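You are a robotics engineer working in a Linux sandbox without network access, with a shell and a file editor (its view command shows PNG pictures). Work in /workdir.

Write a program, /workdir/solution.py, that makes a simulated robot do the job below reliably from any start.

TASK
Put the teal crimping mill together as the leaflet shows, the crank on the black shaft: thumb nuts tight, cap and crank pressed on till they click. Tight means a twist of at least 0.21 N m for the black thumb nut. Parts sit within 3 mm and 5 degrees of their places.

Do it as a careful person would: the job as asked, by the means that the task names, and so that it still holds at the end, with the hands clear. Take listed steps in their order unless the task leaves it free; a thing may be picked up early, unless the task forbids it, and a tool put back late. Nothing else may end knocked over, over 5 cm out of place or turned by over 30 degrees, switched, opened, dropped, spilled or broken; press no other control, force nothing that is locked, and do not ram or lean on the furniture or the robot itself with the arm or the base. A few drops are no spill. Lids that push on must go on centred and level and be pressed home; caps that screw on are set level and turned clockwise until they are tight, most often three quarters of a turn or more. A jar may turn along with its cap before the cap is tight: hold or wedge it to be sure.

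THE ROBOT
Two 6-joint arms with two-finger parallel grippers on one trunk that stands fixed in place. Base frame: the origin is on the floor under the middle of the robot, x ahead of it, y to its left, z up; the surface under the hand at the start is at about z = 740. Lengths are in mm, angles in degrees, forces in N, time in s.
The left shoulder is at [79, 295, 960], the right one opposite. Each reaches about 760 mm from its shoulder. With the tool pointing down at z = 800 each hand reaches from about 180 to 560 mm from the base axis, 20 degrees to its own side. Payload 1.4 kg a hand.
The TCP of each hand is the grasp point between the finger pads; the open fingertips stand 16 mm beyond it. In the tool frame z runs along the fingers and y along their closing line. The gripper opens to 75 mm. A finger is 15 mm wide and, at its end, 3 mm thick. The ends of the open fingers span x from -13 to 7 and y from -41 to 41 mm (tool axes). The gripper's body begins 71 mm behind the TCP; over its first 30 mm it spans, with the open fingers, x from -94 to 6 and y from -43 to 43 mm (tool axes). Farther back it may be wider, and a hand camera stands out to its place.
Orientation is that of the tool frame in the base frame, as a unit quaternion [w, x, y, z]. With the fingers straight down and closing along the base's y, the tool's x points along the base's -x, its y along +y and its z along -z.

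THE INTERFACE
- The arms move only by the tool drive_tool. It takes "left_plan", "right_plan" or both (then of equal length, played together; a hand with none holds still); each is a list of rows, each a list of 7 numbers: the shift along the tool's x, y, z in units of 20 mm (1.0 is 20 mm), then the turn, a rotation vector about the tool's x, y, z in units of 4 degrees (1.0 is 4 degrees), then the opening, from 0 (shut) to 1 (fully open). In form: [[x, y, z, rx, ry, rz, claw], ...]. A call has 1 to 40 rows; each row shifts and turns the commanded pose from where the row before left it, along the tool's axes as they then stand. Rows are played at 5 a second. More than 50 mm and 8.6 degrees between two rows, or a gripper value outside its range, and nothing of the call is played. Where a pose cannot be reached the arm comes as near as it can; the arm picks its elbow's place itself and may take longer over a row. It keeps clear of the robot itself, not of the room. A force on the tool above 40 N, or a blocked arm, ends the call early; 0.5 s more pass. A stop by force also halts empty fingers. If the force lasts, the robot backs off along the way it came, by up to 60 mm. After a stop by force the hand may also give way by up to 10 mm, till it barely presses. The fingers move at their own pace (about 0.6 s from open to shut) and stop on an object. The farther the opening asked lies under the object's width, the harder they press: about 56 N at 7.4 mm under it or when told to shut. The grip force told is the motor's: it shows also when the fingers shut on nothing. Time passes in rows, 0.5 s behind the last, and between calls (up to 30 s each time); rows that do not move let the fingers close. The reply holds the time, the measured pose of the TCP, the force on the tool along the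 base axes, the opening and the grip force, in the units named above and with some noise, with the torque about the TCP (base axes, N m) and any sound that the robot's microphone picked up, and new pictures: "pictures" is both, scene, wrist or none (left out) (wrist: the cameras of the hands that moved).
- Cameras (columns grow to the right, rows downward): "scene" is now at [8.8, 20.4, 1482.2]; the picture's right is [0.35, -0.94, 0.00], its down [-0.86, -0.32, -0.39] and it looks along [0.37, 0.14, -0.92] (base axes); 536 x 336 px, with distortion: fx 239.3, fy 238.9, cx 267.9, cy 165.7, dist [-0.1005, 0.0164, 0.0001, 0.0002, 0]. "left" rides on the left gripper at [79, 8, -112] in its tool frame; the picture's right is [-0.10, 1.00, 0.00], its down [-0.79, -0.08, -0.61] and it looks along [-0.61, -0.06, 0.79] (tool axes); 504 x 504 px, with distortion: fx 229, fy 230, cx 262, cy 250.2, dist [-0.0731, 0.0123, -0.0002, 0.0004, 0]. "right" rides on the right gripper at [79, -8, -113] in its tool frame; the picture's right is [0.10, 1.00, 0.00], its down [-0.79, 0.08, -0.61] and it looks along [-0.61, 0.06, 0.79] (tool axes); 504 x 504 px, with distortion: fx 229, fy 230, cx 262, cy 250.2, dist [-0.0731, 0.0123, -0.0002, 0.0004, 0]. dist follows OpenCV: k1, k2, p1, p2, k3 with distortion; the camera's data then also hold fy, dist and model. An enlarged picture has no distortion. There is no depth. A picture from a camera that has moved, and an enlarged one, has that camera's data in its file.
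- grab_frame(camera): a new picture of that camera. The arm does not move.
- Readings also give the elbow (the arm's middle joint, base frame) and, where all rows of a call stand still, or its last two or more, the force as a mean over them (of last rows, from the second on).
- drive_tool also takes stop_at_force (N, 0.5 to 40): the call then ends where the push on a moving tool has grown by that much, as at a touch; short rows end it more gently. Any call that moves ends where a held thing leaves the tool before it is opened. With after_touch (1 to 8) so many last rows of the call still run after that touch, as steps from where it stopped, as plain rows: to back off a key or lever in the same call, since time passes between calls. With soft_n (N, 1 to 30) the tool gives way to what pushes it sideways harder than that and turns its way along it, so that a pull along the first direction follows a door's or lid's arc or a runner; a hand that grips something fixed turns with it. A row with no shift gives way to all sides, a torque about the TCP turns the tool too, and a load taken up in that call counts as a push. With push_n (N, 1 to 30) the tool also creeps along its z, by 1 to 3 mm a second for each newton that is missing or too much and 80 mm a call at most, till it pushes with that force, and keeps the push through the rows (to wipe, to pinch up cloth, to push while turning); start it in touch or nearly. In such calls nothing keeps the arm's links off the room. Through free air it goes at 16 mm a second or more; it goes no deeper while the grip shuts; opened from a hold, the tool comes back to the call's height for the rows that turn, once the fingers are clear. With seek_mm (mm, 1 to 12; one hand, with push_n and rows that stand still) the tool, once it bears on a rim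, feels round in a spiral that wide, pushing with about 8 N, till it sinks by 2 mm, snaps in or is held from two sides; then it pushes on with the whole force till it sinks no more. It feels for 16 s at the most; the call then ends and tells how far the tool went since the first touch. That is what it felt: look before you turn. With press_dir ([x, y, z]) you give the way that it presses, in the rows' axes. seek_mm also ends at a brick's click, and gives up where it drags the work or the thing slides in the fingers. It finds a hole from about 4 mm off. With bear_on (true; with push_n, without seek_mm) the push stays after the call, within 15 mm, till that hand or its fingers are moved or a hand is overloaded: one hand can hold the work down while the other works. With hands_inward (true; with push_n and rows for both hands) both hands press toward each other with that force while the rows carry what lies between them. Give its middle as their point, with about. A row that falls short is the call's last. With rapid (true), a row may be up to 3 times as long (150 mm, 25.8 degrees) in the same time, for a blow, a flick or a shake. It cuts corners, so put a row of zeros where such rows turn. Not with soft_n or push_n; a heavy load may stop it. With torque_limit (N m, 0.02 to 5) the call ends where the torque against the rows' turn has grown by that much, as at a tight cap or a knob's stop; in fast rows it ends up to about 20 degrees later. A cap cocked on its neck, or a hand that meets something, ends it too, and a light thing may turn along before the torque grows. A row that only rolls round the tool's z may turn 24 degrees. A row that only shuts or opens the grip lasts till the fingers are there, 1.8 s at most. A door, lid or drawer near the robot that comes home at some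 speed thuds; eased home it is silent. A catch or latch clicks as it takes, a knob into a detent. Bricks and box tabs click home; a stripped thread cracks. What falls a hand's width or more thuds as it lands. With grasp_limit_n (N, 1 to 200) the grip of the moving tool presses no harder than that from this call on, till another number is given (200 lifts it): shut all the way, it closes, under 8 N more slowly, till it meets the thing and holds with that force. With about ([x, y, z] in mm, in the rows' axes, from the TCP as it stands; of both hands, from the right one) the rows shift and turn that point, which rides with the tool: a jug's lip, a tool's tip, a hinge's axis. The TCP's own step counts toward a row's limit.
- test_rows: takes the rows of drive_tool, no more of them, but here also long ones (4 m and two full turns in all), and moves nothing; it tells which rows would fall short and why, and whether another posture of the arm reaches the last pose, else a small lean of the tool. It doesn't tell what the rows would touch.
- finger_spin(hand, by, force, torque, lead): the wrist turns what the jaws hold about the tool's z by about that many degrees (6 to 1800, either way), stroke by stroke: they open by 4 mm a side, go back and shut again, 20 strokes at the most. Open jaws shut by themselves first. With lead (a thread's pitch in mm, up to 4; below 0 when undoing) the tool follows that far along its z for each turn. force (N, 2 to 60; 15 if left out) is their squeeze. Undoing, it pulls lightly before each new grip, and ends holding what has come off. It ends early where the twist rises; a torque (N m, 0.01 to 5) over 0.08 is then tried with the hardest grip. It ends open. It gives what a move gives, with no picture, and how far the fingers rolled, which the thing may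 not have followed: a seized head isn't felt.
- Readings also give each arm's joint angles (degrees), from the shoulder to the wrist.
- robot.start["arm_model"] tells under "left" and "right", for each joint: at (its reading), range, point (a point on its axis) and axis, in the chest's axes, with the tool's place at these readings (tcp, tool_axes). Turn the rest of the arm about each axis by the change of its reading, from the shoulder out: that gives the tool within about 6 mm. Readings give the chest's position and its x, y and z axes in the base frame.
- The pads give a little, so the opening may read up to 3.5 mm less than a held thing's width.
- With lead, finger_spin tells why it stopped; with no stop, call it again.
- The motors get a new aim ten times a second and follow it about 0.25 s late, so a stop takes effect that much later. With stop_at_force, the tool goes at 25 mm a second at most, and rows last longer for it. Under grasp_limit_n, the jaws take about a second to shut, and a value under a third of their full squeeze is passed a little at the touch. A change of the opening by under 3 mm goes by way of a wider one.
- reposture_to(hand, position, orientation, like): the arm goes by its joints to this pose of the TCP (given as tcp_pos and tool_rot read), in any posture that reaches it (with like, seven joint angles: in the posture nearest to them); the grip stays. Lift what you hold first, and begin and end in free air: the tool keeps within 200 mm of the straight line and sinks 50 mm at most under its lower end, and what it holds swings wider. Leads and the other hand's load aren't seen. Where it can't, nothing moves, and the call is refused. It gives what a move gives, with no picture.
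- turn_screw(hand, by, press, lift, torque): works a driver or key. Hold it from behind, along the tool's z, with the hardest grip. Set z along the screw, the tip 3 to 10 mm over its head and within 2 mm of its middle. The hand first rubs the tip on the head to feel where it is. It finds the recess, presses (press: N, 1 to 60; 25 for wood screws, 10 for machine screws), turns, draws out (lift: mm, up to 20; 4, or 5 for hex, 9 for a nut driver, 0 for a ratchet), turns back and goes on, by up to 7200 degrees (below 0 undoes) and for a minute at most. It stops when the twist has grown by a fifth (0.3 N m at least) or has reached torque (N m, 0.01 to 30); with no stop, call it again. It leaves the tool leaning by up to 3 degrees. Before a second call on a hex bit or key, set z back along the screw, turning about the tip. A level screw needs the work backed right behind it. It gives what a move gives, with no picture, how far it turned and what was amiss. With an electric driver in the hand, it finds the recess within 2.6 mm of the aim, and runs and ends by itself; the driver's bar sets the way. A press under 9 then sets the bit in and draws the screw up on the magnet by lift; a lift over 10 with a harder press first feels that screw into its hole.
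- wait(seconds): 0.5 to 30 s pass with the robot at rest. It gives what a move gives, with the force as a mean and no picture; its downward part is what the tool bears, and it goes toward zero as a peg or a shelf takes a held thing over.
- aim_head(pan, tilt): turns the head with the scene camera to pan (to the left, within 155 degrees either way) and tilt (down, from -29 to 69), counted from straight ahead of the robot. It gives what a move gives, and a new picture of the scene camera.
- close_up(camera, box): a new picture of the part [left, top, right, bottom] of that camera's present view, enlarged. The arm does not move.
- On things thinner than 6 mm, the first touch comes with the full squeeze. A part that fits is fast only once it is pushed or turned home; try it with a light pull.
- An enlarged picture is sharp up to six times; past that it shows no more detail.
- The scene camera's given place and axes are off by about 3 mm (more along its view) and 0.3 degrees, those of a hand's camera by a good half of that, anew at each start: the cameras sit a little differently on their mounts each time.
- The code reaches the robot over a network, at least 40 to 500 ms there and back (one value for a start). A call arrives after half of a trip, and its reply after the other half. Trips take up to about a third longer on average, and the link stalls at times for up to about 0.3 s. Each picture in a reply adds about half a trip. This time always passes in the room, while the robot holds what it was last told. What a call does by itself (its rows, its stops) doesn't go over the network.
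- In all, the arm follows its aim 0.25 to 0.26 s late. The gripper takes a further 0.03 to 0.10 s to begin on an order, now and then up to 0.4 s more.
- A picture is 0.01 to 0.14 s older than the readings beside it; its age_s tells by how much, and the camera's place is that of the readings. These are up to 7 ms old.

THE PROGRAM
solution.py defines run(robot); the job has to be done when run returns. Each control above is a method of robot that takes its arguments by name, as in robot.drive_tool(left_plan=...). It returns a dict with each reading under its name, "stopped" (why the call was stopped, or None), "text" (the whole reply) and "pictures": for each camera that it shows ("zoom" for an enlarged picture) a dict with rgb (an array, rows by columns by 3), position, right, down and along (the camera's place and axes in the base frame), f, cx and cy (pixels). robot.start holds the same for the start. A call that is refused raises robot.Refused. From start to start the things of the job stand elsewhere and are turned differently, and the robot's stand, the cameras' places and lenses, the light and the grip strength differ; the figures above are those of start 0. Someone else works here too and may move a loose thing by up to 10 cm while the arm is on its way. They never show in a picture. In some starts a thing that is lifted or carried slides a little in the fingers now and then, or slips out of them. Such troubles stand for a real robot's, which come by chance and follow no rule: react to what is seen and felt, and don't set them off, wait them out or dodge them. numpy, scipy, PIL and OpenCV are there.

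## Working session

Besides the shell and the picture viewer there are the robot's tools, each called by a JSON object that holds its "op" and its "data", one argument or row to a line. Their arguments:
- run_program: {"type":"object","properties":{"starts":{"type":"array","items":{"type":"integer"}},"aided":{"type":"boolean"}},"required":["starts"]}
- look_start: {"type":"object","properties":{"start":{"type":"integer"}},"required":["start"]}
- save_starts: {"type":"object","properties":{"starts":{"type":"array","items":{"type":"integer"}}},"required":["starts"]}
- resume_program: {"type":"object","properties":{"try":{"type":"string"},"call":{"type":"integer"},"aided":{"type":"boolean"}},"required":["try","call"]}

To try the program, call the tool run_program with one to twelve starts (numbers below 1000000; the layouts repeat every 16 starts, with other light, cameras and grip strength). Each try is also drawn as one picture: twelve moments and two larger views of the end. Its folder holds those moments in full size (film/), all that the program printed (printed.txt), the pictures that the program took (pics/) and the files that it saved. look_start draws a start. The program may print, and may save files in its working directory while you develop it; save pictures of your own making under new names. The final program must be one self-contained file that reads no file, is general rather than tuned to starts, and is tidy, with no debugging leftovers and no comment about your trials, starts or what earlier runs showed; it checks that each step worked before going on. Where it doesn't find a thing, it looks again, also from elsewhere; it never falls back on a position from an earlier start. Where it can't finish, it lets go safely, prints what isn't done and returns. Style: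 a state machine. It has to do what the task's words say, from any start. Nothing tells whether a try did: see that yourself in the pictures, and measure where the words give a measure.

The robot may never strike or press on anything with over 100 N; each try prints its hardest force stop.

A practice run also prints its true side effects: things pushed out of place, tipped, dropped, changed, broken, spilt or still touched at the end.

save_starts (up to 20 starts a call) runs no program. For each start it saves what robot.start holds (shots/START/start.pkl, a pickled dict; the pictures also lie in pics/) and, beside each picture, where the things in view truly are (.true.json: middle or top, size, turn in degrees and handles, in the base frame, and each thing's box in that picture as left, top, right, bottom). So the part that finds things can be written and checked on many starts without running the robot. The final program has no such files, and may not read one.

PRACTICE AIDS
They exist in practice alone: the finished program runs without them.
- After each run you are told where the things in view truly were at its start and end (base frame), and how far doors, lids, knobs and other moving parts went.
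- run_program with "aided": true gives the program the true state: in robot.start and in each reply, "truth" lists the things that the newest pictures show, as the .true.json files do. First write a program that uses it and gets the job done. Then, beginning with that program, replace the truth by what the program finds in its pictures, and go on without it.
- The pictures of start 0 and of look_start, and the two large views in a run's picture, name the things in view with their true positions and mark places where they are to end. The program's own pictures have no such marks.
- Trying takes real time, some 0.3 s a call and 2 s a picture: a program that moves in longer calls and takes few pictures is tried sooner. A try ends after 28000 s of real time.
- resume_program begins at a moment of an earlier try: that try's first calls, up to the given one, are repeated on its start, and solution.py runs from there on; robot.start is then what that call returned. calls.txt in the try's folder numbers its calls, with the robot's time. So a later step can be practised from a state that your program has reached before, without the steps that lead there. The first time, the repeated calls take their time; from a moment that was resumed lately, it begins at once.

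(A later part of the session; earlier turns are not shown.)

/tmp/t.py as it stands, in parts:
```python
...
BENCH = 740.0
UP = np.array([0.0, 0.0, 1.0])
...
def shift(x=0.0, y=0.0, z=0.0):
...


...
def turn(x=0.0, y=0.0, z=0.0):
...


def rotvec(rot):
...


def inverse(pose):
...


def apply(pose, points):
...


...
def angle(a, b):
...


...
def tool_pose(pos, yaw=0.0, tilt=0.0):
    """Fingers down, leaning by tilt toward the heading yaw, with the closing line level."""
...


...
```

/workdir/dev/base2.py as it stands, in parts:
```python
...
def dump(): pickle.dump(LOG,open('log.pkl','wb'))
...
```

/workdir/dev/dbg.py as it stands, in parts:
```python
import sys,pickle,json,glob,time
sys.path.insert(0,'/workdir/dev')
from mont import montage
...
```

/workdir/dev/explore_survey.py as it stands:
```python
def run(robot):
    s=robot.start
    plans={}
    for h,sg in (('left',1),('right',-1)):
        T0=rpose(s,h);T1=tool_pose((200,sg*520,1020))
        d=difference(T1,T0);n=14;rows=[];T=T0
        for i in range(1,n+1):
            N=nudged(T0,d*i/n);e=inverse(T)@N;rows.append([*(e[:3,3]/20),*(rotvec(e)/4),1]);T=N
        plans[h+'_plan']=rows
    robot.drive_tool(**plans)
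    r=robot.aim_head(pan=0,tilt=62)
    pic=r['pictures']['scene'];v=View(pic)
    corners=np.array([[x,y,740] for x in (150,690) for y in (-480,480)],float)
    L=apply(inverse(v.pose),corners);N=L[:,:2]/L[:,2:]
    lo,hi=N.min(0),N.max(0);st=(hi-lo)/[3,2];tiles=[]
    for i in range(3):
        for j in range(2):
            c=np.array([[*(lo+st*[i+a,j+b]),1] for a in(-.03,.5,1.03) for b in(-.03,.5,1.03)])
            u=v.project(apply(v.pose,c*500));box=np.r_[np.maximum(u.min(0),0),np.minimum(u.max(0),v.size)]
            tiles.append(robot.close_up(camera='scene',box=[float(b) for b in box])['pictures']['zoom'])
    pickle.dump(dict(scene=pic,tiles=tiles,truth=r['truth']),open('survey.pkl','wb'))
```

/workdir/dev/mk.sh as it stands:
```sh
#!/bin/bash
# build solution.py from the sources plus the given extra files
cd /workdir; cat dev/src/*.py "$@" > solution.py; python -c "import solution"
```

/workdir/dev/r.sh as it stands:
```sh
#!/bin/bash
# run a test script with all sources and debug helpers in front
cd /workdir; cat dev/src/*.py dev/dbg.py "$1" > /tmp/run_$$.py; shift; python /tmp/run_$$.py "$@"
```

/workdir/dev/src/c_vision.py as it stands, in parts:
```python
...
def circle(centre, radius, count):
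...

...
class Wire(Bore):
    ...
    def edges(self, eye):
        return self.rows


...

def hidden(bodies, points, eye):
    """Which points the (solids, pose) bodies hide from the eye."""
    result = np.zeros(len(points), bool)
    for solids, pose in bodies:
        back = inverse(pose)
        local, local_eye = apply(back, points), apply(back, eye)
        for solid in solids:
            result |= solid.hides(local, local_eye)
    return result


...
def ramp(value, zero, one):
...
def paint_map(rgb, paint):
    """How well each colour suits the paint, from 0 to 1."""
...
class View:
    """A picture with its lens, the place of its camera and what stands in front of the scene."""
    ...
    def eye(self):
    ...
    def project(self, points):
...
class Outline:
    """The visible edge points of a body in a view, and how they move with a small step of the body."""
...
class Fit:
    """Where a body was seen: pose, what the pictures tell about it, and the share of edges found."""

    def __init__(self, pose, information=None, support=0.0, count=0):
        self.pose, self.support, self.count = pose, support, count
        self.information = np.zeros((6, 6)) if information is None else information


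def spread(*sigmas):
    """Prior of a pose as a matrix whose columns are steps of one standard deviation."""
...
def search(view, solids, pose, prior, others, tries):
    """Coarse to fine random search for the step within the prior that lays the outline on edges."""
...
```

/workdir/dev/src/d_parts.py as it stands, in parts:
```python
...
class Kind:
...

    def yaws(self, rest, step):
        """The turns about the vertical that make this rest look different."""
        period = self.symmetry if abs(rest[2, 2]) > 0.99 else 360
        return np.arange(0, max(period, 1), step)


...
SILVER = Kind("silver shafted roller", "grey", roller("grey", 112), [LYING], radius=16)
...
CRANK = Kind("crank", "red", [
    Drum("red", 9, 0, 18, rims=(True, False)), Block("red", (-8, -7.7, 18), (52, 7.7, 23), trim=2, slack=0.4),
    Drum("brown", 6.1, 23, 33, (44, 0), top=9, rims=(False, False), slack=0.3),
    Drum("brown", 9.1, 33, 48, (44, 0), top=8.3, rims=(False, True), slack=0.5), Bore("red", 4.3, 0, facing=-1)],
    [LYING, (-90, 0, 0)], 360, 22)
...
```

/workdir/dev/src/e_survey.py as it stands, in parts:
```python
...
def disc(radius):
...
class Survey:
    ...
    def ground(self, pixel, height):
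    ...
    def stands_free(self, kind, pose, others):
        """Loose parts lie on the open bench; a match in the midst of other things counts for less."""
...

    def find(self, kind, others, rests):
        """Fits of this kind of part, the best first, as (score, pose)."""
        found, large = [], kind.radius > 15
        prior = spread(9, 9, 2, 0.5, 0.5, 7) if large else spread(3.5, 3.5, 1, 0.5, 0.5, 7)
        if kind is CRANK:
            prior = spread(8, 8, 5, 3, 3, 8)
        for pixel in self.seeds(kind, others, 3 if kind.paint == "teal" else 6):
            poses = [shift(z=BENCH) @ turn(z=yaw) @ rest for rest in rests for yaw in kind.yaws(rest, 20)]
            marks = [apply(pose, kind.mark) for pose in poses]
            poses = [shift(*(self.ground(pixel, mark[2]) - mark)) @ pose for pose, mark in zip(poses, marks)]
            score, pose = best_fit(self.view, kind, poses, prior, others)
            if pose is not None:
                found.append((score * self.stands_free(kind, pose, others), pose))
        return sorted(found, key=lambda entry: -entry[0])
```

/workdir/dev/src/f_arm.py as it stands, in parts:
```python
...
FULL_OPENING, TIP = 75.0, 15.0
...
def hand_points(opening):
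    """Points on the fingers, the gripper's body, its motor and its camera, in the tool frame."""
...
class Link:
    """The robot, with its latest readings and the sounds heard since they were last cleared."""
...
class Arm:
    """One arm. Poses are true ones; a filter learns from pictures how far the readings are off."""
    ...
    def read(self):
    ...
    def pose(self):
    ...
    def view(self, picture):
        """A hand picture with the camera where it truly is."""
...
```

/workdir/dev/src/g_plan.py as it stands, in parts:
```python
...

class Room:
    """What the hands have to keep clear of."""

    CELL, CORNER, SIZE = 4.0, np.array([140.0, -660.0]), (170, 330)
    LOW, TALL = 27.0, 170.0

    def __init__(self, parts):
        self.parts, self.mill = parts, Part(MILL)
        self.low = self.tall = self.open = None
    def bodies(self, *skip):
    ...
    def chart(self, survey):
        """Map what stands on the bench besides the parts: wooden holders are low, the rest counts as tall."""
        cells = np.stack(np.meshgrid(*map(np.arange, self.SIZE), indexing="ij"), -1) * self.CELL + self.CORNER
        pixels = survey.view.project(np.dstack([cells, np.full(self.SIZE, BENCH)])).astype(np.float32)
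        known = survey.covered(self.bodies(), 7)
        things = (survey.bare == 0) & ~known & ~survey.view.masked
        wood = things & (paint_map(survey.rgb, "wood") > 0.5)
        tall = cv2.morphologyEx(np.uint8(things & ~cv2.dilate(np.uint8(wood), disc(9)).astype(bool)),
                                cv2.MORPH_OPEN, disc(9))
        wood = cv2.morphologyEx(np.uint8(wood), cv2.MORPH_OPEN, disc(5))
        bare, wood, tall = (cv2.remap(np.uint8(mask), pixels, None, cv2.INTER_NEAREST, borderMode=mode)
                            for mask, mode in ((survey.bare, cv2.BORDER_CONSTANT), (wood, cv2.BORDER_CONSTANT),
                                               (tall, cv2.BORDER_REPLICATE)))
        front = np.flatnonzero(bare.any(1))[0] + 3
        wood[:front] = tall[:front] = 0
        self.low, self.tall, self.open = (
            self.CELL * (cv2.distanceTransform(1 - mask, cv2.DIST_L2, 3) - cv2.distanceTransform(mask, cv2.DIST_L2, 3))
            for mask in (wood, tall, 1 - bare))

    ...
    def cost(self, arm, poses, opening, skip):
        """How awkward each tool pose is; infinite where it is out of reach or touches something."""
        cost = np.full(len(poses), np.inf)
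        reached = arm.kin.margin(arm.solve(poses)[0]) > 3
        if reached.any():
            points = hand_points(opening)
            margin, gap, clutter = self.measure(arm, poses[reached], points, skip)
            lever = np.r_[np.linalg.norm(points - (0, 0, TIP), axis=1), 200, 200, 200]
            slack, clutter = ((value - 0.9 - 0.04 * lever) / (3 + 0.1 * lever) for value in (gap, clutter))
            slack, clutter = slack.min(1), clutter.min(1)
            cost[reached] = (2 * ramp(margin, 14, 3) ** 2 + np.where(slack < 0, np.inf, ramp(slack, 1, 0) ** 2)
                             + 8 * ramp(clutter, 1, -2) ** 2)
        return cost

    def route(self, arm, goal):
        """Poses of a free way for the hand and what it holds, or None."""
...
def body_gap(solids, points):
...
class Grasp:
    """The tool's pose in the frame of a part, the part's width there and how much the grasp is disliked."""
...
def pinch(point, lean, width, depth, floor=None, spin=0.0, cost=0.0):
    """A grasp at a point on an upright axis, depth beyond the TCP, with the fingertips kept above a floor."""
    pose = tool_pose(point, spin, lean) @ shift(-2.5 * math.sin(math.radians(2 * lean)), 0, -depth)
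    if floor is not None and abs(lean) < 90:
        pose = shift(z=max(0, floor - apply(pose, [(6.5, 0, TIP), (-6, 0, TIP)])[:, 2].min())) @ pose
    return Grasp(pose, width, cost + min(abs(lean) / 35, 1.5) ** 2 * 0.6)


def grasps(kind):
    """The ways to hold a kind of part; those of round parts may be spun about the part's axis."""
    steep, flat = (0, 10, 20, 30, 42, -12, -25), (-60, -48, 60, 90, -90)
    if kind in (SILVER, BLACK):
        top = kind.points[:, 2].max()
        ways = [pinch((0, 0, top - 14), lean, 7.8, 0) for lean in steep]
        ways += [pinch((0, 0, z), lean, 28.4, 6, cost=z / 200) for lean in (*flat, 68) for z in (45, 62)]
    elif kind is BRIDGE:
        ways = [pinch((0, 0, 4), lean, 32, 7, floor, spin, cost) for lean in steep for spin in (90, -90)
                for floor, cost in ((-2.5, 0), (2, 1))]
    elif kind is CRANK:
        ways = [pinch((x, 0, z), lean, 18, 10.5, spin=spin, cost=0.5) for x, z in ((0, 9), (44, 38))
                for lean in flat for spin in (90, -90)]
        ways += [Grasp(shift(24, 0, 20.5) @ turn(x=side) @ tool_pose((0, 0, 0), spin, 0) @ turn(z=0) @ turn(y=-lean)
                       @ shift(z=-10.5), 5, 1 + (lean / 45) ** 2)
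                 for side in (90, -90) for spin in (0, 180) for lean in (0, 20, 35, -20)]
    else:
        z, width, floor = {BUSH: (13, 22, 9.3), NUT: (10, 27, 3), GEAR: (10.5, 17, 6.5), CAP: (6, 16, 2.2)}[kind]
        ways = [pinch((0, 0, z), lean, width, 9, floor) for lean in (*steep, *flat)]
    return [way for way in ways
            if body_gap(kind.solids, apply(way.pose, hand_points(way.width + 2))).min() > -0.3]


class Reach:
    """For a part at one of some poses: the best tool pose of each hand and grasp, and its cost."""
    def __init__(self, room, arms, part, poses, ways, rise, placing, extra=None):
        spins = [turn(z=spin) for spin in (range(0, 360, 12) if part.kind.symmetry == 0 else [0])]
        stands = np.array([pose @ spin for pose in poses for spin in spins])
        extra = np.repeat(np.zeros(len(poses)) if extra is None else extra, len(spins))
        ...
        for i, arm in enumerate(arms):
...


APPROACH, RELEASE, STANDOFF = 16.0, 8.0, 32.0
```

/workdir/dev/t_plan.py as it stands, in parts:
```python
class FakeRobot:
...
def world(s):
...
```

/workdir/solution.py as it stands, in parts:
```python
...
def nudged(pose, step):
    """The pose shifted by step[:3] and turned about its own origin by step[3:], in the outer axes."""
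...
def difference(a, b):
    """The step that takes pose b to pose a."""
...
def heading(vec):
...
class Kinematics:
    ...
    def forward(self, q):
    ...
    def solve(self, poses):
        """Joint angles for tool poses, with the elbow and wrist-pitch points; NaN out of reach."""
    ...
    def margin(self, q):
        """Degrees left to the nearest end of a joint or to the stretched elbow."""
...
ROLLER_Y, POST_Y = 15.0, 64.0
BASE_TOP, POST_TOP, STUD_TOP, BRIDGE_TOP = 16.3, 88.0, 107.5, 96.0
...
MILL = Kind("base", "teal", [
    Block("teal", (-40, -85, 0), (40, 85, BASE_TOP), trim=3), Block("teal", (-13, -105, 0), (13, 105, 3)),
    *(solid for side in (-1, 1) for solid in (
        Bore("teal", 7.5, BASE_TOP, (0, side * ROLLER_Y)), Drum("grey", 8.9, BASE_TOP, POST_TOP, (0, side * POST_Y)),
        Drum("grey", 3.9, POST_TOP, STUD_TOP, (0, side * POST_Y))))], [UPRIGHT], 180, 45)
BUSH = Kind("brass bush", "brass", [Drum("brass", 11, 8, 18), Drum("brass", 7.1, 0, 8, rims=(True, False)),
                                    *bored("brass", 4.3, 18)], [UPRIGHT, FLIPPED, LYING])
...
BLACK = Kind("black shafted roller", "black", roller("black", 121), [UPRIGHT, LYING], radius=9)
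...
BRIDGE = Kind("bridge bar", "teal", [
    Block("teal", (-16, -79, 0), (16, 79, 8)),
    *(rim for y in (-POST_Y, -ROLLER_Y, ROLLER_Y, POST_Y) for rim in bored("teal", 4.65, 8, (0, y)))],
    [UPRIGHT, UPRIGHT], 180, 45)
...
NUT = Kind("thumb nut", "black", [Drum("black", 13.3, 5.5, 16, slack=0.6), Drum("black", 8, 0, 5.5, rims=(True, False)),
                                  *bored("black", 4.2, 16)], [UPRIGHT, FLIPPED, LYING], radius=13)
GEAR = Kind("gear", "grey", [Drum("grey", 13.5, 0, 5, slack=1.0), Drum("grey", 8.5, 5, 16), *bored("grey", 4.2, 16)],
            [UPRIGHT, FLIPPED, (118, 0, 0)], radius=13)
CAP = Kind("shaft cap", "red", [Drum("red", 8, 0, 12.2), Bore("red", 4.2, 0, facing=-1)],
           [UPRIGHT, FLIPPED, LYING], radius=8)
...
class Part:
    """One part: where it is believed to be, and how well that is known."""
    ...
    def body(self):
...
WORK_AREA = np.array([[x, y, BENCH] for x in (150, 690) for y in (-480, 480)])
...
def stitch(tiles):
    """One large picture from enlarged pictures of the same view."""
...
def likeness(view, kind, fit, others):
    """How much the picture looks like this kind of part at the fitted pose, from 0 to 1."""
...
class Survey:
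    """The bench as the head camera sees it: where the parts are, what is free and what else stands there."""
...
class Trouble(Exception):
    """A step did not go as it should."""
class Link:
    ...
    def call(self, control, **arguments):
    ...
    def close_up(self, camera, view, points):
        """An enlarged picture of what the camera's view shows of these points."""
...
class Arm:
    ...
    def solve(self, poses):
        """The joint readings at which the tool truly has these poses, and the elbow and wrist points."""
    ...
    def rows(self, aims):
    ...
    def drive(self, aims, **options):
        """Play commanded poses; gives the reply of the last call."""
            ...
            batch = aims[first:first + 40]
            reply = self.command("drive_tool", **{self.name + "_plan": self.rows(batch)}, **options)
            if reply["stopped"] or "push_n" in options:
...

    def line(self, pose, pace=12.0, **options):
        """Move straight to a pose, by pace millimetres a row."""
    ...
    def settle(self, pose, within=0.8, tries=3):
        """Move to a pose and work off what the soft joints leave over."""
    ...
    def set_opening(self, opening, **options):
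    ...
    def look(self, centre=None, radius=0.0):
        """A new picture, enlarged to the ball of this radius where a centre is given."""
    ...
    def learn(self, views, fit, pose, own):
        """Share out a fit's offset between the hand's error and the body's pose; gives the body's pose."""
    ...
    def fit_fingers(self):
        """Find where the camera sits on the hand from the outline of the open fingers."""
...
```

View /tmp/m.png

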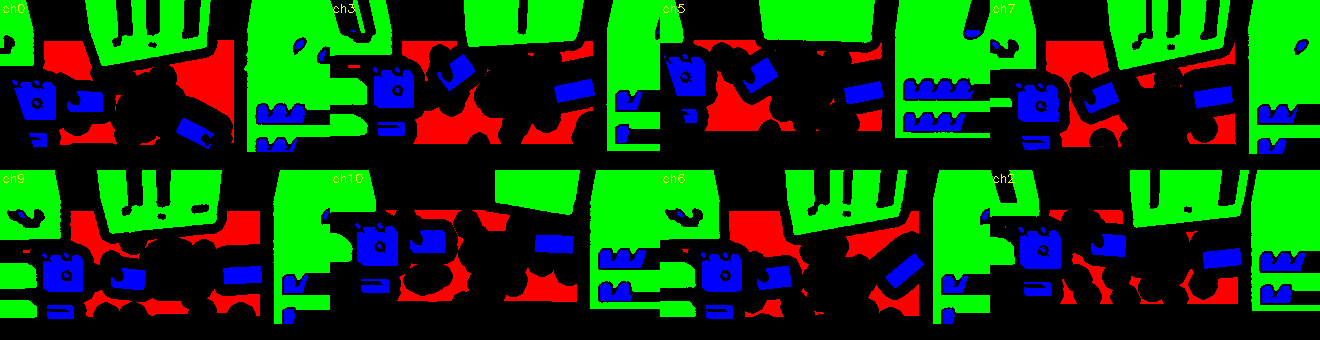

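```bash
cd /workdir; python - <<'EOF'
p='dev/src/g_plan.py';s=open(p).read()
s=s.replace('''        tall = cv2.morphologyEx(np.uint8(things & ~cv2.dilate(np.uint8(wood), disc(9)).astype(bool)),
                                cv2.MORPH_OPEN, disc(9))
        wood = cv2.morphologyEx(np.uint8(wood), cv2.MORPH_OPEN, disc(5))
''','''        wood = cv2.morphologyEx(np.uint8(wood), cv2.MORPH_OPEN, disc(3))
        holders = cv2.dilate(cv2.morphologyEx(wood, cv2.MORPH_OPEN, disc(12)), disc(5)) > 0
        tall = cv2.morphologyEx(np.uint8(things & ~holders), cv2.MORPH_OPEN, disc(14))
''')
s=s.replace("lever = np.r_[np.linalg.norm(points - (0, 0, TIP), axis=1), 200, 200, 200]","lever = np.r_[np.hypot(points[:, 0], points[:, 2] - TIP), 200, 200, 200]")
s=s.replace("((value - 0.9 - 0.04 * lever) / (3 + 0.1 * lever)","((value - 0.7 - 0.04 * lever) / (3 + 0.1 * lever)")
s=s.replace('''            slack, clutter = slack.min(1), clutter.min(1)
''','''            slack, clutter = slack.min(1), np.maximum(1 - clutter, 0) * (0.3 + lever / 100)
''')
s=s.replace("+ 8 * ramp(clutter, 1, -2) ** 2)","+ clutter.max(1) + 3 * clutter.mean(1))")
s=s.replace("range(0, 360, 12)","range(0, 360, 10)")
open(p,'w').write(s)
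p='dev/src/d_parts.py';s=open(p).read()
s=s.replace('''    def yaws(self''','''    def lowest(self, pose):
        return apply(pose, self.points)[:, 2].min()

    def squared(self, pose):
        """A round part's pose, spun about its axis so that its x axis is level."""
        if self.symmetry or abs(pose[2, 2]) > 0.95:
            return pose
        return pose @ turn(z=-math.degrees(math.atan2(pose[2, 0], pose[2, 1])))

    def yaws(self''')
open(p,'w').write(s)
p='dev/src/e_survey.py';s=open(p).read()
s=s.replace('''                found.append((score * self.stands_free(kind, pose, others), pose))''','''                found.append((score * self.stands_free(kind, pose, others), self.set_down(kind, pose, rests)))''')
s=s.replace('''    def find(self''','''    def set_down(self, kind, pose, rests):
        """The pose levelled like the nearest rest and slid along the line of sight to that rest's height."""
        rest = max(rests, key=lambda rest: rest[2, :3] @ pose[2, :3])
        level = turn(z=rotvec(pose @ inverse(rest))[2]) @ rest
        middle, height = apply(pose, kind.middle), BENCH + apply(rest, kind.middle)[2]
        pixel = self.view.project(middle)
        if kind is CRANK and self.wooden(pixel) > 0.2:
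            height += 8
        return shift(*(self.ground(pixel, height) - apply(level, kind.middle))) @ level

    def wooden(self, pixel):
        column, row = np.clip(pixel, 40, self.view.size - 40).astype(int)
        return paint_map(self.rgb[row - 40:row + 40, column - 40:column + 40], "wood").mean()

    def find(self''')
open(p,'w').write(s)
EOF
rm /tmp/world*.pkl; dev/r.sh dev/t_plan.py 0 1 2 3 4 5 & dev/r.sh dev/t_plan.py 6 7 8 9 10 11; wait
```

```text
6 mill[377. -58.] bras:L0/0.8 bras:X[1 1][3 3] silv:L68/3.3 blac:L0/0.1 brid:R10/1.7 thum:L0/0.0 thum:R0/0.1 gear:L0/0.0 gear:R12/0.1 shaf:L0/0.4 cran:X[3 2][10  7] 17s
7 mill[375.  -5.] bras:L0/0.8 bras:R20/1.0 silv:L48/2.1 blac:L0/0.0 brid:R0/1.9 thum:R0/0.3 thum:R12/0.4 gear:R0/0.0 gear:R0/0.0 shaf:R0/0.5 cran:L90/5.3 w18 yaw0 17s
8 mill[425. -10.] bras:L0/0.8 bras:L20/1.0 silv:X[2 4][14 15] blac:L0/0.0 brid:R10/1.9 thum:L0/0.0 thum:L12/1.6 gear:L0/0.0 gear:R0/0.0 shaf:L0/0.4 cran:L90/4.9 w18 yaw0 19s
9 mill[377. -61.] bras:L0/0.8 bras:L20/1.0 silv:L60/2.3 blac:L12/0.1 brid:R0/1.9 thum:L0/0.0 thum:L25/0.8 gear:R0/0.0 gear:R0/0.0 shaf:R0/0.4 cran:X[0 2][10  7] 16s
10 mill[480.  -7.] bras:L0/0.8 bras:L30/1.3 silv:L68/1.9 blac:L20/0.2 brid:R20/2.6 thum:L0/0.1 thum:R30/0.8 gear:R12/0.1 gear:R12/0.1 shaf:R12/0.6 cran:R60/7.1 w18 yaw60 15s
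11 mill[428.  40.] bras:L0/0.8 bras:L20/1.0 silv:R48/4.8 blac:L0/0.0 brid:R20/2.0 thum:L0/0.0 thum:L0/0.1 gear:L0/0.0 gear:L0/0.0 shaf:L30/0.9 cran:X[0 2][ 9 10] 17s
0 mill[382.  43.] bras:L0/0.8 bras:R20/1.0 silv:L68/1.9 blac:L0/0.0 brid:R10/1.9 thum:L0/0.0 thum:R0/0.0 gear:L12/0.1 gear:L12/0.1 shaf:L0/0.4 cran:R90/7.3 w18 yaw90 19s
1 mill[476.  42.] bras:L0/0.8 bras:L30/1.4 silv:L68/1.9 blac:L12/0.1 brid:R30/3.4 thum:L0/0.1 thum:R0/0.3 gear:L0/0.0 gear:L12/0.1 shaf:L10/0.5 cran:R90/4.9 w18 yaw90 16s
2 mill[467. -13.] bras:L0/0.8 bras:L20/1.0 silv:X[0 0][14 13] blac:L20/0.2 brid:R20/2.0 thum:L0/0.1 thum:R25/1.2 gear:L12/0.1 gear:R12/0.1 shaf:R12/0.5 cran:L90/4.9 w18 yaw105 17s
3 mill[431. -69.] bras:L0/0.8 bras:L20/1.0 silv:R68/1.9 blac:L25/0.3 brid:R0/1.9 thum:R0/0.1 thum:L42/1.3 gear:R0/0.0 gear:R12/0.1 shaf:R0/0.4 cran:R60/5.8 w18 yaw60 17s
4 mill[426. -17.] bras:R0/0.8 bras:R20/1.0 silv:R60/2.7 blac:L12/0.1 brid:R10/1.9 thum:L0/0.0 thum:R0/0.0 gear:R0/0.0 gear:R0/0.0 shaf:L0/0.5 cran:X[0 2][11  8] 21s
5 mill[478.  89.] bras:L0/1.0 bras:L20/1.0 silv:R68/1.9 blac:L0/0.0 brid:R42/9.7 thum:L0/0.0 thum:R30/0.8 gear:L0/0.0 gear:L42/2.7 shaf:L0/0.4 cran:R90/4.9 w18 yaw90 13s
```

```bash
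cd /workdir; python - <<'EOF'
p='dev/src/g_plan.py';s=open(p).read()
s=s.replace('''        ways += [pinch((0, 0, z), lean, 28.4, 6, cost=z / 200) for lean in (*flat, 68) for z in (45, 62)]
''','''        ways += [pinch((0, 0, z), lean, 28.4, 6, cost=z / 200) for lean in (*flat, 68) for z in (45, 62)]
        ways += [pinch((0, 0, 50), lean, 28.4, 11, cost=1.5) for lean in (90, -90, 70, -70, 115, -115)]
''')
s=s.replace('''        ways += [Grasp(shift(24, 0, 20.5) @ turn(x=side) @ tool_pose((0, 0, 0), spin, 0) @ turn(z=0) @ turn(y=-lean)
                       @ shift(z=-10.5), 5, 1 + (lean / 45) ** 2)
                 for side in (90, -90) for spin in (0, 180) for lean in (0, 20, 35, -20)]
''','''        ways += [Grasp(shift(x, 0, 20.5) @ turn(x=side) @ pinch((0, 0, 0), lean, 5, 9, -5.5, spin).pose, 5,
                       1 + (lean / 45) ** 2)
                 for side in (90, -90) for x, spin in ((21, 180), (25, 0)) for lean in (0, 20, 35, -20)]
''')
s=s.replace('''    return [way for way in ways
            if body_gap(kind.solids, apply(way.pose, hand_points(way.width + 2))).min() > -0.3]''','''    return [way for way in ways if all(
        body_gap(kind.solids, apply(way.pose, hand_points(way.width + extra))).min() > -0.3 for extra in (2, APPROACH))]''')
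open(p,'w').write(s)
EOF
cat > dev/t2.py <<'EOF'
sys.argv=['x'];exec(open('dev/t_plan.py').read())
ways=grasps(CRANK)
print([(w.width,round(w.pose[0,3]),round(angle(w.pose[:3,2],-UP))) for w in ways])
for s in range(12):
    room=world(s);link=Link(FakeRobot(s));arms=[Arm(link,h) for h in('left','right')];M=room.mill.pose
    part=[p for p in room.parts if p.kind is CRANK][0];T=M@shift(0,-15,112)
    a=Reach(room,arms,part,[part.pose],ways,30,False);b=Reach(room,arms,part,[T@turn(z=-90)],ways,25,True);c=Reach(room,arms,part,[T@turn(z=a) for a in range(0,360,15)],ways,25,True)
    f=lambda r:'|'.join(''.join('.' if not np.isfinite(x) else str(min(9,int(x))) for x in row) for row in r.cost)
    print(s,int(part.pose[2,1]),f(a),f(b),f(c))
room=world(2);part=[p for p in room.parts if p.kind is SILVER][0];print(f(Reach(room,arms,part,[part.pose],grasps(SILVER),30,False)))
EOF
dev/r.sh dev/t2.py
```

```text
[(18, 0, 90), (18, 0, 90), (18, 44, 60), (18, 44, 60), (18, 44, 48), (18, 44, 48), (18, 44, 60), (18, 44, 60), (18, 44, 90), (18, 44, 90), (18, 44, 90), (18, 44, 90), (5, 23, 90), (5, 24, 90), (5, 23, 90), (5, 24, 90)]
0 1 ..2......2......|.........2...... ......0.2.......|......0......... ..00000020......|..00000000.....1
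1 1 ................|0......7.00..... ......0.0.......|......0.0....... ..00000000....11|..00000000..0000
2 1 .........0......|0.........0..... ......0.0...0...|......0......... ..00000000..0100|..00000000....10
3 1 ................|7......0.35..... ......0.0.......|......0......... ..00000000......|..00000000......
4 1 ................|0.........0..... ......0.0.......|......0......... ..00000000......|..00000000......
5 1 0.........0...1.|0........00...00 ......0.1.......|......0.0....... ..00000000....00|..00000000..0000
6 1 ..............00|................ ......0.0.......|......0......... ..00000000......|..000000.1......
7 1 .........0.....0|.........00..... ......0.0.......|......0......... ..00000000......|..00000002......
8 1 1........02.....|0.........0..... ......0.0.......|......0......... ..00000000......|..00000000......
9 -1 ................|...........0.... ......0.0.......|......0......... ..00000000......|..000000.1......
10 0 ..........1.....|.......2..0...00 ......0.0...0...|......0......... ..00000000..0000|..00000000..1110
11 1 ................|..............00 ......0.0.......|......0......... ..00000000......|..00000000....21
.......................0.|.........................
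```

```bash
cd /workdir; python - <<'EOF'
p='dev/src/g_plan.py';s=open(p).read()
s=s.replace('''    pose = tool_pose(point, spin, lean) @ shift(-2.5 * math.sin(math.radians(2 * lean)), 0, -depth)''','''    pose = tool_pose(point, spin, lean) @ shift(-lean / 15 if abs(lean) < 45 else 0, 0, -depth)''')
s=s.replace('''        ways = [pinch((x, 0, z), lean, 18, 10.5, spin=spin, cost=0.5) for x, z in ((0, 9), (44, 38))
                for lean in flat for spin in (90, -90)]''','''        ways = [pinch((x, 0, z), lean, 18, depth, spin=spin, cost=abs(lean) / 90) for x, z in ((0, 9), (44, 37))
                for lean, depth in ((60, 11.5), (75, 10.5), (90, 9.5), (-60, 11.5), (-75, 10.5), (-90, 9.5), (110, 11))
                for spin in (90, -90)]''')
s=s.replace('''

APPROACH, RELEASE, STANDOFF = 16.0, 8.0, 32.0
''','''

''')
s=s.replace('''class Room:''','''APPROACH, RELEASE, STANDOFF = 16.0, 8.0, 32.0


class Room:''',1)
open(p,'w').write(s)
p='dev/src/c_vision.py';s=open(p).read()
s=s.replace('''def hidden(''','''class Moved:
    """A solid at another place in the frame of its body."""

    def __init__(self, solid, offset):
        self.solid, self.offset = solid, np.array(offset, float)
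        self.paint, self.slack, self.core = solid.paint, math.hypot(solid.slack, 0.3), solid.core + offset

    def edges(self, eye):
        return self.solid.edges(eye - self.offset) + np.r_[self.offset, np.zeros(6)]

    def hides(self, points, eye):
        return self.solid.hides(points - self.offset, eye - self.offset)


def hidden(''',1)
open(p,'w').write(s)
EOF
cat > dev/src/h_job.py <<'EOF'
# --------------------------------------------------------------------- job

class Step:
    """One part to fit: its seat in the mill's frame and how far it slides on from above."""

    def __init__(self, kind, y, z, slide):
        self.kind, self.seat, self.slide = kind, shift(0, y, z), slide
        self.name = kind.name + (" (left)" if y > 0 else " (right)" if y < 0 else "")


STEPS = [Step(BUSH, ROLLER_Y, 8.3, 8), Step(BUSH, -ROLLER_Y, 8.3, 8),
         Step(SILVER, ROLLER_Y, 8.3, 18), Step(BLACK, -ROLLER_Y, 8.3, 18), Step(BRIDGE, 0, POST_TOP, 41.5),
         Step(NUT, POST_Y, BRIDGE_TOP, 11.5), Step(NUT, -POST_Y, BRIDGE_TOP, 11.5),
         Step(GEAR, ROLLER_Y, BRIDGE_TOP, 24.5), Step(GEAR, -ROLLER_Y, BRIDGE_TOP, 33.5),
         Step(CAP, ROLLER_Y, 112, 8.5), Step(CRANK, -ROLLER_Y, 112, 17.5)]
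SEARCH_ORDER = [BRIDGE, NUT, BLACK, CRANK, BUSH, CAP, SILVER, GEAR]
EXACT = spread(0.05, 0.05, 0.05, 0.01, 0.01, 0.01)


class Move:
    """A planned carry of a part by one arm, from the stand at which it is grasped to the one where it is put."""

    def __init__(self, part, arm, way, source, target, final):
        self.part, self.arm, self.way, self.source, self.target, self.final = part, arm, way, source, target, final


def levelled(kind, pose, stand):
    """The stand, spun like the pose where the part is round."""
    if kind.symmetry:
        return stand
    return stand @ turn(z=rotvec(inverse(stand) @ pose)[2])


class Job:
    """The state machine; each state returns the next one."""

    def __init__(self, robot):
        self.link = Link(robot)
        self.arms = [Arm(self.link, name) for name in ("left", "right")]
        self.room = Room([Part(step.kind) for step in STEPS])
        self.ways = {kind: grasps(kind) for kind in SEARCH_ORDER}
        self.todo, self.done, self.move, self.troubles = list(STEPS), [], None, 0

    @property
    def step(self):
        return self.todo[0]

    @property
    def seat(self):
        return self.room.mill.pose @ self.step.seat

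    # ---- moving about

    @staticmethod
    def park_pose(arm):
        return tool_pose((200, 520 * arm.kin.side, 1020))

    def travel(self, arm, goal):
        """Go to a pose by a free way; the other arm is parked first."""
        for other in self.arms:
            if other is not arm and np.linalg.norm((other.pose - self.park_pose(other))[:3, 3]) > 60:
                self.follow(other, self.park_pose(other))
        self.follow(arm, goal)

    def follow(self, arm, goal):
        way = self.room.route(arm, goal)
        if way is None:
            raise Trouble(f"no free way for the {arm.name} hand")
        lag, aims, last = difference(arm.aim, arm.read), [], arm.aim
        poses = [nudged(arm.kin.forward(q), lag) for q in way]
        for index, pose in enumerate(poses):
            ahead = difference(poses[min(index + 1, len(poses) - 1)], last)
            pace = min(40, 14 + 2.5 * min(index, len(poses) - index))
            if index == len(poses) - 1 or np.linalg.norm(ahead[:3]) > pace or np.linalg.norm(ahead[3:]) > 8:
                aims.append(pose)
                last = pose
        stopped = arm.drive(aims)["stopped"]
        if stopped:
            raise Trouble(f"the {arm.name} hand was stopped on its way: {stopped}")
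        arm.settle(goal, 4, 2)

    def park(self):
        plans = {}
        for arm in self.arms:
            step = difference(self.park_pose(arm), arm.read)
            aims = [nudged(arm.aim, step * (k + 1) / 16) for k in range(16)]
            plans[arm.name + "_plan"], arm.aim = arm.rows(aims), aims[-1]
        self.link.call("drive_tool", **plans)

    # ---- looking

    def head_survey(self, pan=0, tilt=60):
        view = View(self.link.call("aim_head", pan=pan, tilt=tilt)["pictures"]["scene"])
        local = apply(inverse(view.pose), WORK_AREA)
        rays = local[:, :2] / local[:, 2:]
        low, size = rays.min(0), np.ptp(rays, axis=0) / (3, 2)
        edge = np.array([(a, b) for a in (-0.03, 0.5, 1.03) for b in (-0.03, 0.5, 1.03)])
        tiles = [apply(view.pose, 500 * np.c_[low + size * (edge + cell), np.ones(9)]) for cell in np.ndindex(3, 2)]
        return Survey(stitch([self.link.close_up("scene", view, tile) for tile in tiles]))

    def assembly(self):
        return MILL.solids + [Moved(solid, step.seat[:3, 3]) for step in self.done if step.kind is not CRANK
                              for solid in step.kind.solids]

    def sight_mill(self, arm, tries=1200):
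        """Correct the hand's pose by a picture of the mill."""
        view, pose = arm.look(), self.room.mill.pose
        fitted = [part for part in self.room.parts if part.fitted]
        if arm.part:
            arm.part.pose = arm.pose @ arm.grip
        others = self.room.bodies(self.room.mill, *fitted)
        for width in (1, 2.5):
            fit = align([view], self.assembly(), pose, width * arm.prior(pose, EXACT), others, int(tries * width))
            if fit.support > 0.5 and fit.count > 40:
                arm.learn([view], fit, pose, EXACT)
                return view
        raise Trouble(f"the {arm.name} hand's camera does not make out the mill")

    def sight_grip(self, arm):
        """Measure how the held part sits in the fingers."""
        kind, tool = arm.part.kind, arm.pose
        pose = tool @ arm.grip
        size = np.linalg.norm(kind.points - kind.middle, axis=1).max()
        view = arm.look(apply(pose, kind.middle), size + 10)
        for scale in (1, 2.5):
            prior = np.kron(np.eye(2), tool[:3, :3]) @ spread(2 * scale, 0.5, 2 * scale, 1, 3 * scale, 1.5)
            prior[:3] += np.radians(np.cross(prior[3:].T, pose[:3, 3] - apply(tool, (0, 0, 8)))).T
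            fit = align([view], kind.solids, pose, prior, self.room.bodies(arm.part), int(1200 * scale))
            if fit.support > 0.55:
                arm.grip = inverse(tool) @ fit.pose
                arm.part.pose = fit.pose
                return
        raise Trouble(f"the {kind.name} is not seen in the fingers")

    def sight_part(self, arm, part):
        """Look at a loose part from close by and correct its pose and the hand's."""
        kind, pose = part.kind, part.pose
        own = spread(4, 4, 3, 2.5, 2.5, 4) if kind is CRANK else spread(4, 4, 0.5, 0.3, 0.3, 3)
        size = np.linalg.norm(kind.points - kind.middle, axis=1).max()
        view, others = arm.look(apply(pose, kind.middle), size + 22), self.room.bodies(part)
        guesses = [pose]
        if kind in (SILVER, BLACK) and abs(pose[2, 2]) < 0.5:
            guesses.append(pose @ shift(z=48) @ turn(y=180) @ shift(z=-48))
        fits = [align([view], kind.solids, guess, arm.prior(guess, own), others, 2500) for guess in guesses]
        scores = [likeness(view, kind, fit, others) for fit in fits]
        best = int(np.argmax(scores))
        if scores[best] < 0.35:
            return False
        part.pose = arm.learn([view], fits[best], guesses[best], own)
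        return True

    def calibrate(self, arm):
        """Learn the arm's errors from its fingers and from two views of the mill."""
        mill = self.room.mill.pose
        bearing = heading(mill[:2, 3] - arm.kin.base[:2])
        for yaw, tilt, back, height in ((bearing * 0.3, 10, 85, 190), (bearing * 1.3, 25, 40, 150)):
            spot = mill[:3, 3] + turn(z=bearing)[:3, :3] @ (-back, 0, height)
            while arm.kin.margin(arm.solve(tool_pose(spot, yaw, tilt))[0]) < 8:
                spot -= turn(z=bearing)[:3, :3] @ (10, 0, 0)
            self.travel(arm, tool_pose(spot, yaw, tilt))
            self.sight_mill(arm, 5000)
        for _ in range(2):
            arm.fit_fingers()
        self.sight_mill(arm)
        arm.calibrated = True

    # ---- states

    def survey(self):
        self.park()
        survey = self.head_survey()
        score, pose = survey.find(MILL, [], MILL.rests)[0]
        if score < 0.35:
            raise Trouble("the base is not seen")
        self.room.mill.pose = shift(*pose[:2, 3], BENCH) @ turn(z=(heading(pose[:2, 0]) + 90) % 180 - 90)
        for kind in SEARCH_ORDER:
            missing = [part for part in self.room.parts if part.kind is kind]
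            for score, pose in survey.find(kind, self.room.bodies(), kind.rests if kind is CRANK else kind.rests[:1]):
                taken = [part.middle for part in self.room.parts if part.pose is not None]
                if missing and score > 0.3 and all(np.linalg.norm(apply(pose, kind.middle) - m) > 15 for m in taken):
                    missing.pop().pose = pose
        self.room.chart(survey)
        return self.plan

    def seats(self):
        """The poses in which the part of this step may go on, and what each costs."""
        if self.step.kind is CRANK:
            return [self.seat @ turn(z=yaw - 90) for yaw in range(0, 360, 15)], [0] + [2] * 23
        return [self.seat @ turn(z=yaw) for yaw in ((0, 180) if self.step.kind is BRIDGE else (0,))], None

    def plan(self):
        if not self.todo:
            return None
        kind = self.step.kind
        ways, (seats, extra) = self.ways[kind], self.seats()
        options = []
        for part in self.room.parts:
            if part.kind is kind and not part.fitted and part.pose is not None:
                source = Reach(self.room, self.arms, part, [kind.squared(part.pose)], ways, 30, False)
                target = Reach(self.room, self.arms, part, seats, ways, self.step.slide + 8, True, extra)
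                cost = source.cost + target.cost + [way.cost for way in ways]
                i, j = np.unravel_index(cost.argmin(), cost.shape)
                options.append((cost[i, j], Move(part, self.arms[i], ways[j], source.stand[i, j], target.stand[i, j], True)))
        cost, self.move = min(options, key=lambda option: option[0])
        if not np.isfinite(cost):
            raise Trouble("no way")
        if not self.move.arm.calibrated:
            self.calibrate(self.move.arm)
        return self.approach

    def approach(self):
        move, arm, part = self.move, self.move.arm, self.move.part
        grasp = inverse(part.pose) @ move.source @ move.way.pose
        arm.opening = move.way.width + APPROACH
        self.travel(arm, part.pose @ grasp @ shift(z=-STANDOFF))
        for _ in range(3):
            if not self.sight_part(arm, part):
                raise Trouble("not seen")
            hover = part.pose @ grasp @ shift(z=-STANDOFF)
            if np.linalg.norm(difference(hover, arm.pose)) < 5:
                break
            arm.settle(hover, 1.5)
        arm.settle(part.pose @ grasp @ shift(z=-8), 1.5, 1)
        arm.settle(part.pose @ grasp, 1.0)
        return self.grasp

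    def grasp(self):
        move, arm, part = self.move, self.move.arm, self.move.part
        arm.set_opening(0)
        if not -4.5 < arm.width - move.way.width < 2.5:
            raise Trouble(f"the fingers missed the {part.kind.name}")
        arm.part, arm.grip = part, inverse(arm.pose) @ part.pose
        arm.grip[1, 3] -= apply(arm.grip, apply(inverse(part.pose) @ move.source @ move.way.pose, (0, 0, 8)))[1]
        arm.line(shift(z=30) @ arm.pose, 6)
        self.sight_grip(arm)
        return self.carry

    def holding_pose(self, arm, stand):
        """The tool pose that brings the held part to a stand."""
        kind = arm.part.kind
        return levelled(kind, stand @ self.move.way.pose @ arm.grip, stand) @ inverse(arm.grip)

    def carry(self):
        move, arm = self.move, self.move.arm
        self.travel(arm, self.holding_pose(arm, shift(z=self.step.slide + 14) @ move.target))
        return self.line_up

    def line_up(self):
        move, arm = self.move, self.move.arm
        stand = shift(z=self.step.slide + 4) @ move.target
        for turn_ in range(5):
            self.sight_mill(arm)
            if turn_ < 2:
                self.sight_grip(arm)
            held = arm.pose @ arm.grip
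            miss = difference(levelled(arm.part.kind, held, stand), held)
            if np.linalg.norm(miss * [1, 1, 0.1, 0.7, 0.7, 0.9]) < 1.0:
                break
            arm.settle(levelled(arm.part.kind, held, stand) @ inverse(arm.grip), 0.7)
        return self.insert

    def insert(self):
        move, arm = self.move, self.move.arm
        down = arm.read[:3, :3].T @ -UP
        held = arm.pose @ arm.grip
        arm.line(levelled(arm.part.kind, held, shift(z=self.step.slide + 0.5) @ move.target) @ inverse(arm.grip), 3)
        arm.drive([arm.aim] * 2, push_n=8, seek_mm=3, press_dir=down.tolist())
        self.sight_mill(arm)
        self.sight_grip(arm)
        return self.release

    def release(self):
        move, arm = self.move, self.move.arm
        arm.set_opening(move.way.width + RELEASE)
        arm.part = None
        arm.line(arm.pose @ shift(z=-STANDOFF), 6)
        move.part.pose, move.part.fitted = move.target, True
        self.done.append(self.todo.pop(0))
        return self.plan

    def run(self):
        state = self.survey
        while state:
            state = state()


def run(robot):
    Job(robot).run()
EOF
cat > dev/trace.py <<'EOF'

# ---- development tracing
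import pickle,os,time,sys,traceback
np.set_printoptions(precision=1,suppress=True,linewidth=200)
_T=open('trace.txt','w') if __name__!='solution' or os.getcwd()!='/workdir' else None
_N=[0,0];_J=[None];_R=[]
def say(*a):
    print(*a,file=_T,flush=True)
def _overlay(view,solids,pose,others,name):
    im=np.clip(view.rgb[:,:,::-1],0,255).astype(np.uint8).copy()
    for u in Outline(view,solids,pose,list(others)).pixels: cv2.circle(im,tuple(np.int32(u*16)),14,(255,0,255),-1,cv2.LINE_AA,4)
    os.makedirs('ov',exist_ok=True);cv2.imwrite(f'ov/{name}.jpg',im)
_align=align
def align(views,solids,pose,prior,others=(),tries=1200):
    fit=_align(views,solids,pose,prior,others,tries)
    if views[0].size[0]<600:
        who=sys._getframe(1).f_code.co_name;who=sys._getframe(2).f_code.co_name if who[0]=='<' else who;_N[1]+=1
        say(f'    {_N[0]:03d}_{_N[1]} {who} sup {fit.support:.2f} n{fit.count} d',difference(fit.pose,pose))
        _overlay(views[0],solids,fit.pose,others,f'{_N[0]:03d}_{_N[1]}_{who}')
    return fit
_call=Link.call
def _tcall(self,control,**kw):
    J=_J[0];r=_call(self,control,**kw);_N[0]+=1;_N[1]=0
    if control not in('close_up','grab_frame'):
        t=[l for l in r['text'].split('\n') if l and not l.startswith(('left_','right_','chest','head','t:','pictures','truth')) and 'joints allow' not in l]
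        h='left' if 'left_plan' in kw or kw.get('hand')=='left' else 'right'
        o={k:(np.round(v,2).tolist() if k!='hand' else v) for k,v in kw.items() if not k.endswith('_plan')}
        if h+'_width' in r: say(f'  {_N[0]:03d} {control[:6]} {h[0]} n{len(kw.get(h+"_plan",[]))}',o or '','F',np.array(r[h+'_wrist_force']),'w',r[h+'_width'],*t)
    if 'truth' in r and r['truth']: _R[:]=r['truth']
    return r
Link.call=_tcall
def _wrap(name):
    f=getattr(Job,name)
    def g(self):
        _J[0]=self;m=self.move
        save(self,name);say(f'{name} [{_N[0]}] t={self.link.reading["t"]:.0f}',self.todo[0].name if self.todo else '')
        r=f(self);m=self.move
        if name=='plan' and m: say('   ',m.arm.name,'final' if m.final else 'stage','lean',round(angle(m.way.pose[:3,2],-UP)),'w',m.way.width,'from',m.part.pose[:3,3],'to',m.target[:3,3],'err',m.arm.error,'mount',m.arm.mount)
        elif m and m.part.pose is not None and self.todo:
            p=m.arm.pose@m.arm.grip if m.arm.part else m.part.pose
            say('    = off target',difference(p,levelled(m.part.kind,p,m.target)),*(('grip',difference(m.arm.grip,levelled(m.part.kind,m.arm.grip,inverse(m.way.pose)))) if m.arm.part else ()))
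        return r
    g.__name__=name;setattr(Job,name,g)
KINDS=[MILL,*SEARCH_ORDER]
class _P(pickle.Pickler):
    def persistent_id(s,o):
        if isinstance(o,Link): return ('link',0)
        if isinstance(o,Kind): return ('kind',KINDS.index(o))
        if isinstance(o,Step): return ('step',STEPS.index(o))
        if isinstance(o,(Job,Arm,Room,Part,Move,Grasp)): return None
def save(job,name):
    os.makedirs('st',exist_ok=True)
    sys.modules.setdefault('dbgmod',type(sys)('dbgmod'))
    for c in (Job,Arm,Room,Part,Move,Grasp): c.__module__='dbgmod';setattr(sys.modules['dbgmod'],c.__name__,c)
    with open(f'st/{_N[0]}_{name}.pkl','wb') as f: _P(f).dump(job)
def load(robot,path):
    sys.modules.setdefault('dbgmod',type(sys)('dbgmod'))
    for c in (Job,Arm,Room,Part,Move,Grasp): setattr(sys.modules['dbgmod'],c.__name__,c)
    link=Link(robot)
    class U(pickle.Unpickler):
        def persistent_load(s,i): return link if i[0]=='link' else KINDS[i[1]] if i[0]=='kind' else STEPS[i[1]]
    _N[0]=int(os.path.basename(path).split('_')[0]);job=U(open(path,'rb')).load();job.ways={k:grasps(k) for k in SEARCH_ORDER};return job
for _n in STATES: _wrap(_n)
def run(robot):
    try:
        if RESUME:
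            job=load(robot,RESUME);name=os.path.basename(RESUME)[:-4].split('_',1)[1]
            if 'experiment' in globals(): experiment(job)
            else: job.run(getattr(job,name))
        else: Job(robot).run()
    except Exception: say(traceback.format_exc()[-900:]);print('crashed')
EOF
python - <<'EOF'
p='/workdir/dev/src/h_job.py';s=open(p).read()
s=s.replace('''    def run(self):
        state = self.survey
''','''    def run(self, state=None):
        state = state or self.survey
''');open(p,'w').write(s)
EOF
cat > dev/dbgmk.sh <<'EOF'
#!/bin/bash
# usage: dbgmk.sh [state-pickle] [experiment.py]  -> traced solution.py
cd /workdir; python - "$@" <<'P'
import sys,re,glob
src=''.join(open(f).read() for f in sorted(glob.glob('dev/src/*.py')))
states=re.findall(r'    def (\w+)\(self\):',src[src.index('# ---- states'):])
states=[s for s in states if 'return self.'+s+'\n' in src or s=='survey' or re.search(r'(else|return) self\.'+s+r'( if|\n)',src)]
res=repr('/workdir/'+sys.argv[1]) if len(sys.argv)>1 else None
open('solution.py','w').write(src+f'\nSTATES={states}\nRESUME={res}\n'+(open(sys.argv[2]).read() if len(sys.argv)>2 else '')+open('dev/trace.py').read())
P
python -m py_compile solution.py
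EOF
chmod +x dev/dbgmk.sh; dev/dbgmk.sh; grep STATES= solution.py
```

```text
STATES=['survey', 'plan', 'approach', 'grasp', 'carry', 'line_up', 'insert', 'release']
```

{"op": "run_program", "data": {
  "starts": [1]
}}

```text
start 1: the program ran to its end; ended at 0 s after 0 calls; force stops 0; side effects: none; picture: runs/011_start1/film.png
truly, at the start (base frame, mm): brass bush middle [375.0, 348.0, 749.0], turned 104.0 degrees; silver shafted roller middle [279.0, 211.0, 754.0], turned 151.0 degrees; nylon gear middle [312.0, -57.0, 748.0], turned 68.0 degrees; brass bush middle [593.0, 41.0, 749.0], turned 128.0 degrees; black shafted roller middle [523.0, 290.0, 808.0], turned -64.0 degrees; nylon gear middle [421.0, -97.0, 748.0], turned -76.0 degrees; bridge bar middle [546.0, -179.0, 762.0], turned -97.0 degrees; black thumb nut middle [309.0, 82.0, 748.0], turned 67.0 degrees; black thumb nut middle [388.0, 51.0, 748.0], turned 175.0 degrees; red shaft cap middle [401.0, 125.0, 746.0], turned 85.0 degrees; red crank middle [302.0, -197.0, 749.0], turned -1.0 degrees; roller block middle [538.0, 258.0, 753.0], turned -64.0 degrees; parts board middle [520.0, -175.0, 752.0], turned -97.0 degrees; pink crepe daisy middle [463.0, 460.0, 781.0], turned -90.0 degrees; large petal middle [354.0, -410.0, 767.0], turned 0.0 degrees; name plate middle [348.0, 515.0, 769.0], turned -90.0 degrees
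truly, at the end (base frame, mm): brass bush middle [375.0, 348.0, 749.0], turned 104.0 degrees; silver shafted roller middle [279.0, 211.0, 754.0], turned 151.0 degrees; nylon gear middle [312.0, -57.0, 748.0], turned 68.0 degrees; brass bush middle [593.0, 41.0, 749.0], turned 128.0 degrees; black shafted roller middle [523.0, 290.0, 808.0], turned -64.0 degrees; nylon gear middle [421.0, -97.0, 748.0], turned -76.0 degrees; bridge bar middle [546.0, -179.0, 762.0], turned -97.0 degrees; black thumb nut middle [309.0, 82.0, 748.0], turned 67.0 degrees; black thumb nut middle [388.0, 51.0, 748.0], turned 175.0 degrees; red shaft cap middle [401.0, 125.0, 746.0], turned 85.0 degrees; red crank middle [302.0, -197.0, 749.0], turned -1.0 degrees; roller block middle [538.0, 258.0, 753.0], turned -64.0 degrees; parts board middle [520.0, -175.0, 752.0], turned -97.0 degrees; pink crepe daisy middle [463.0, 460.0, 781.0], turned -90.0 degrees; large petal middle [354.0, -410.0, 767.0], turned 0.0 degrees; name plate middle [348.0, 515.0, 769.0], turned -90.0 degrees
crashed
```

```bash
cd /workdir; cat runs/011_start1/trace.txt
```

```text
Traceback (most recent call last):
  File "solution.py", line 1517, in run
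    else: Job(robot).run()
          ~~~~~~~~~~~~~~^^
  File "solution.py", line 1440, in run
    state = state()
  File "solution.py", line 1483, in g
    save(self,name);say(f'{name} [{_N[0]}] t={self.link.reading["t"]:.0f}',self.todo[0].name if self.todo else '')
    ~~~~^^^^^^^^^^^
  File "solution.py", line 1502, in save
    with open(f'st/{_N[0]}_{name}.pkl','wb') as f: _P(f).dump(job)
                                                   ~~~~~~~~~~^^^^^
_pickle.PicklingError: Can't pickle <class '<run_path>.Kinematics'>: import of module '<run_path>' failed
```

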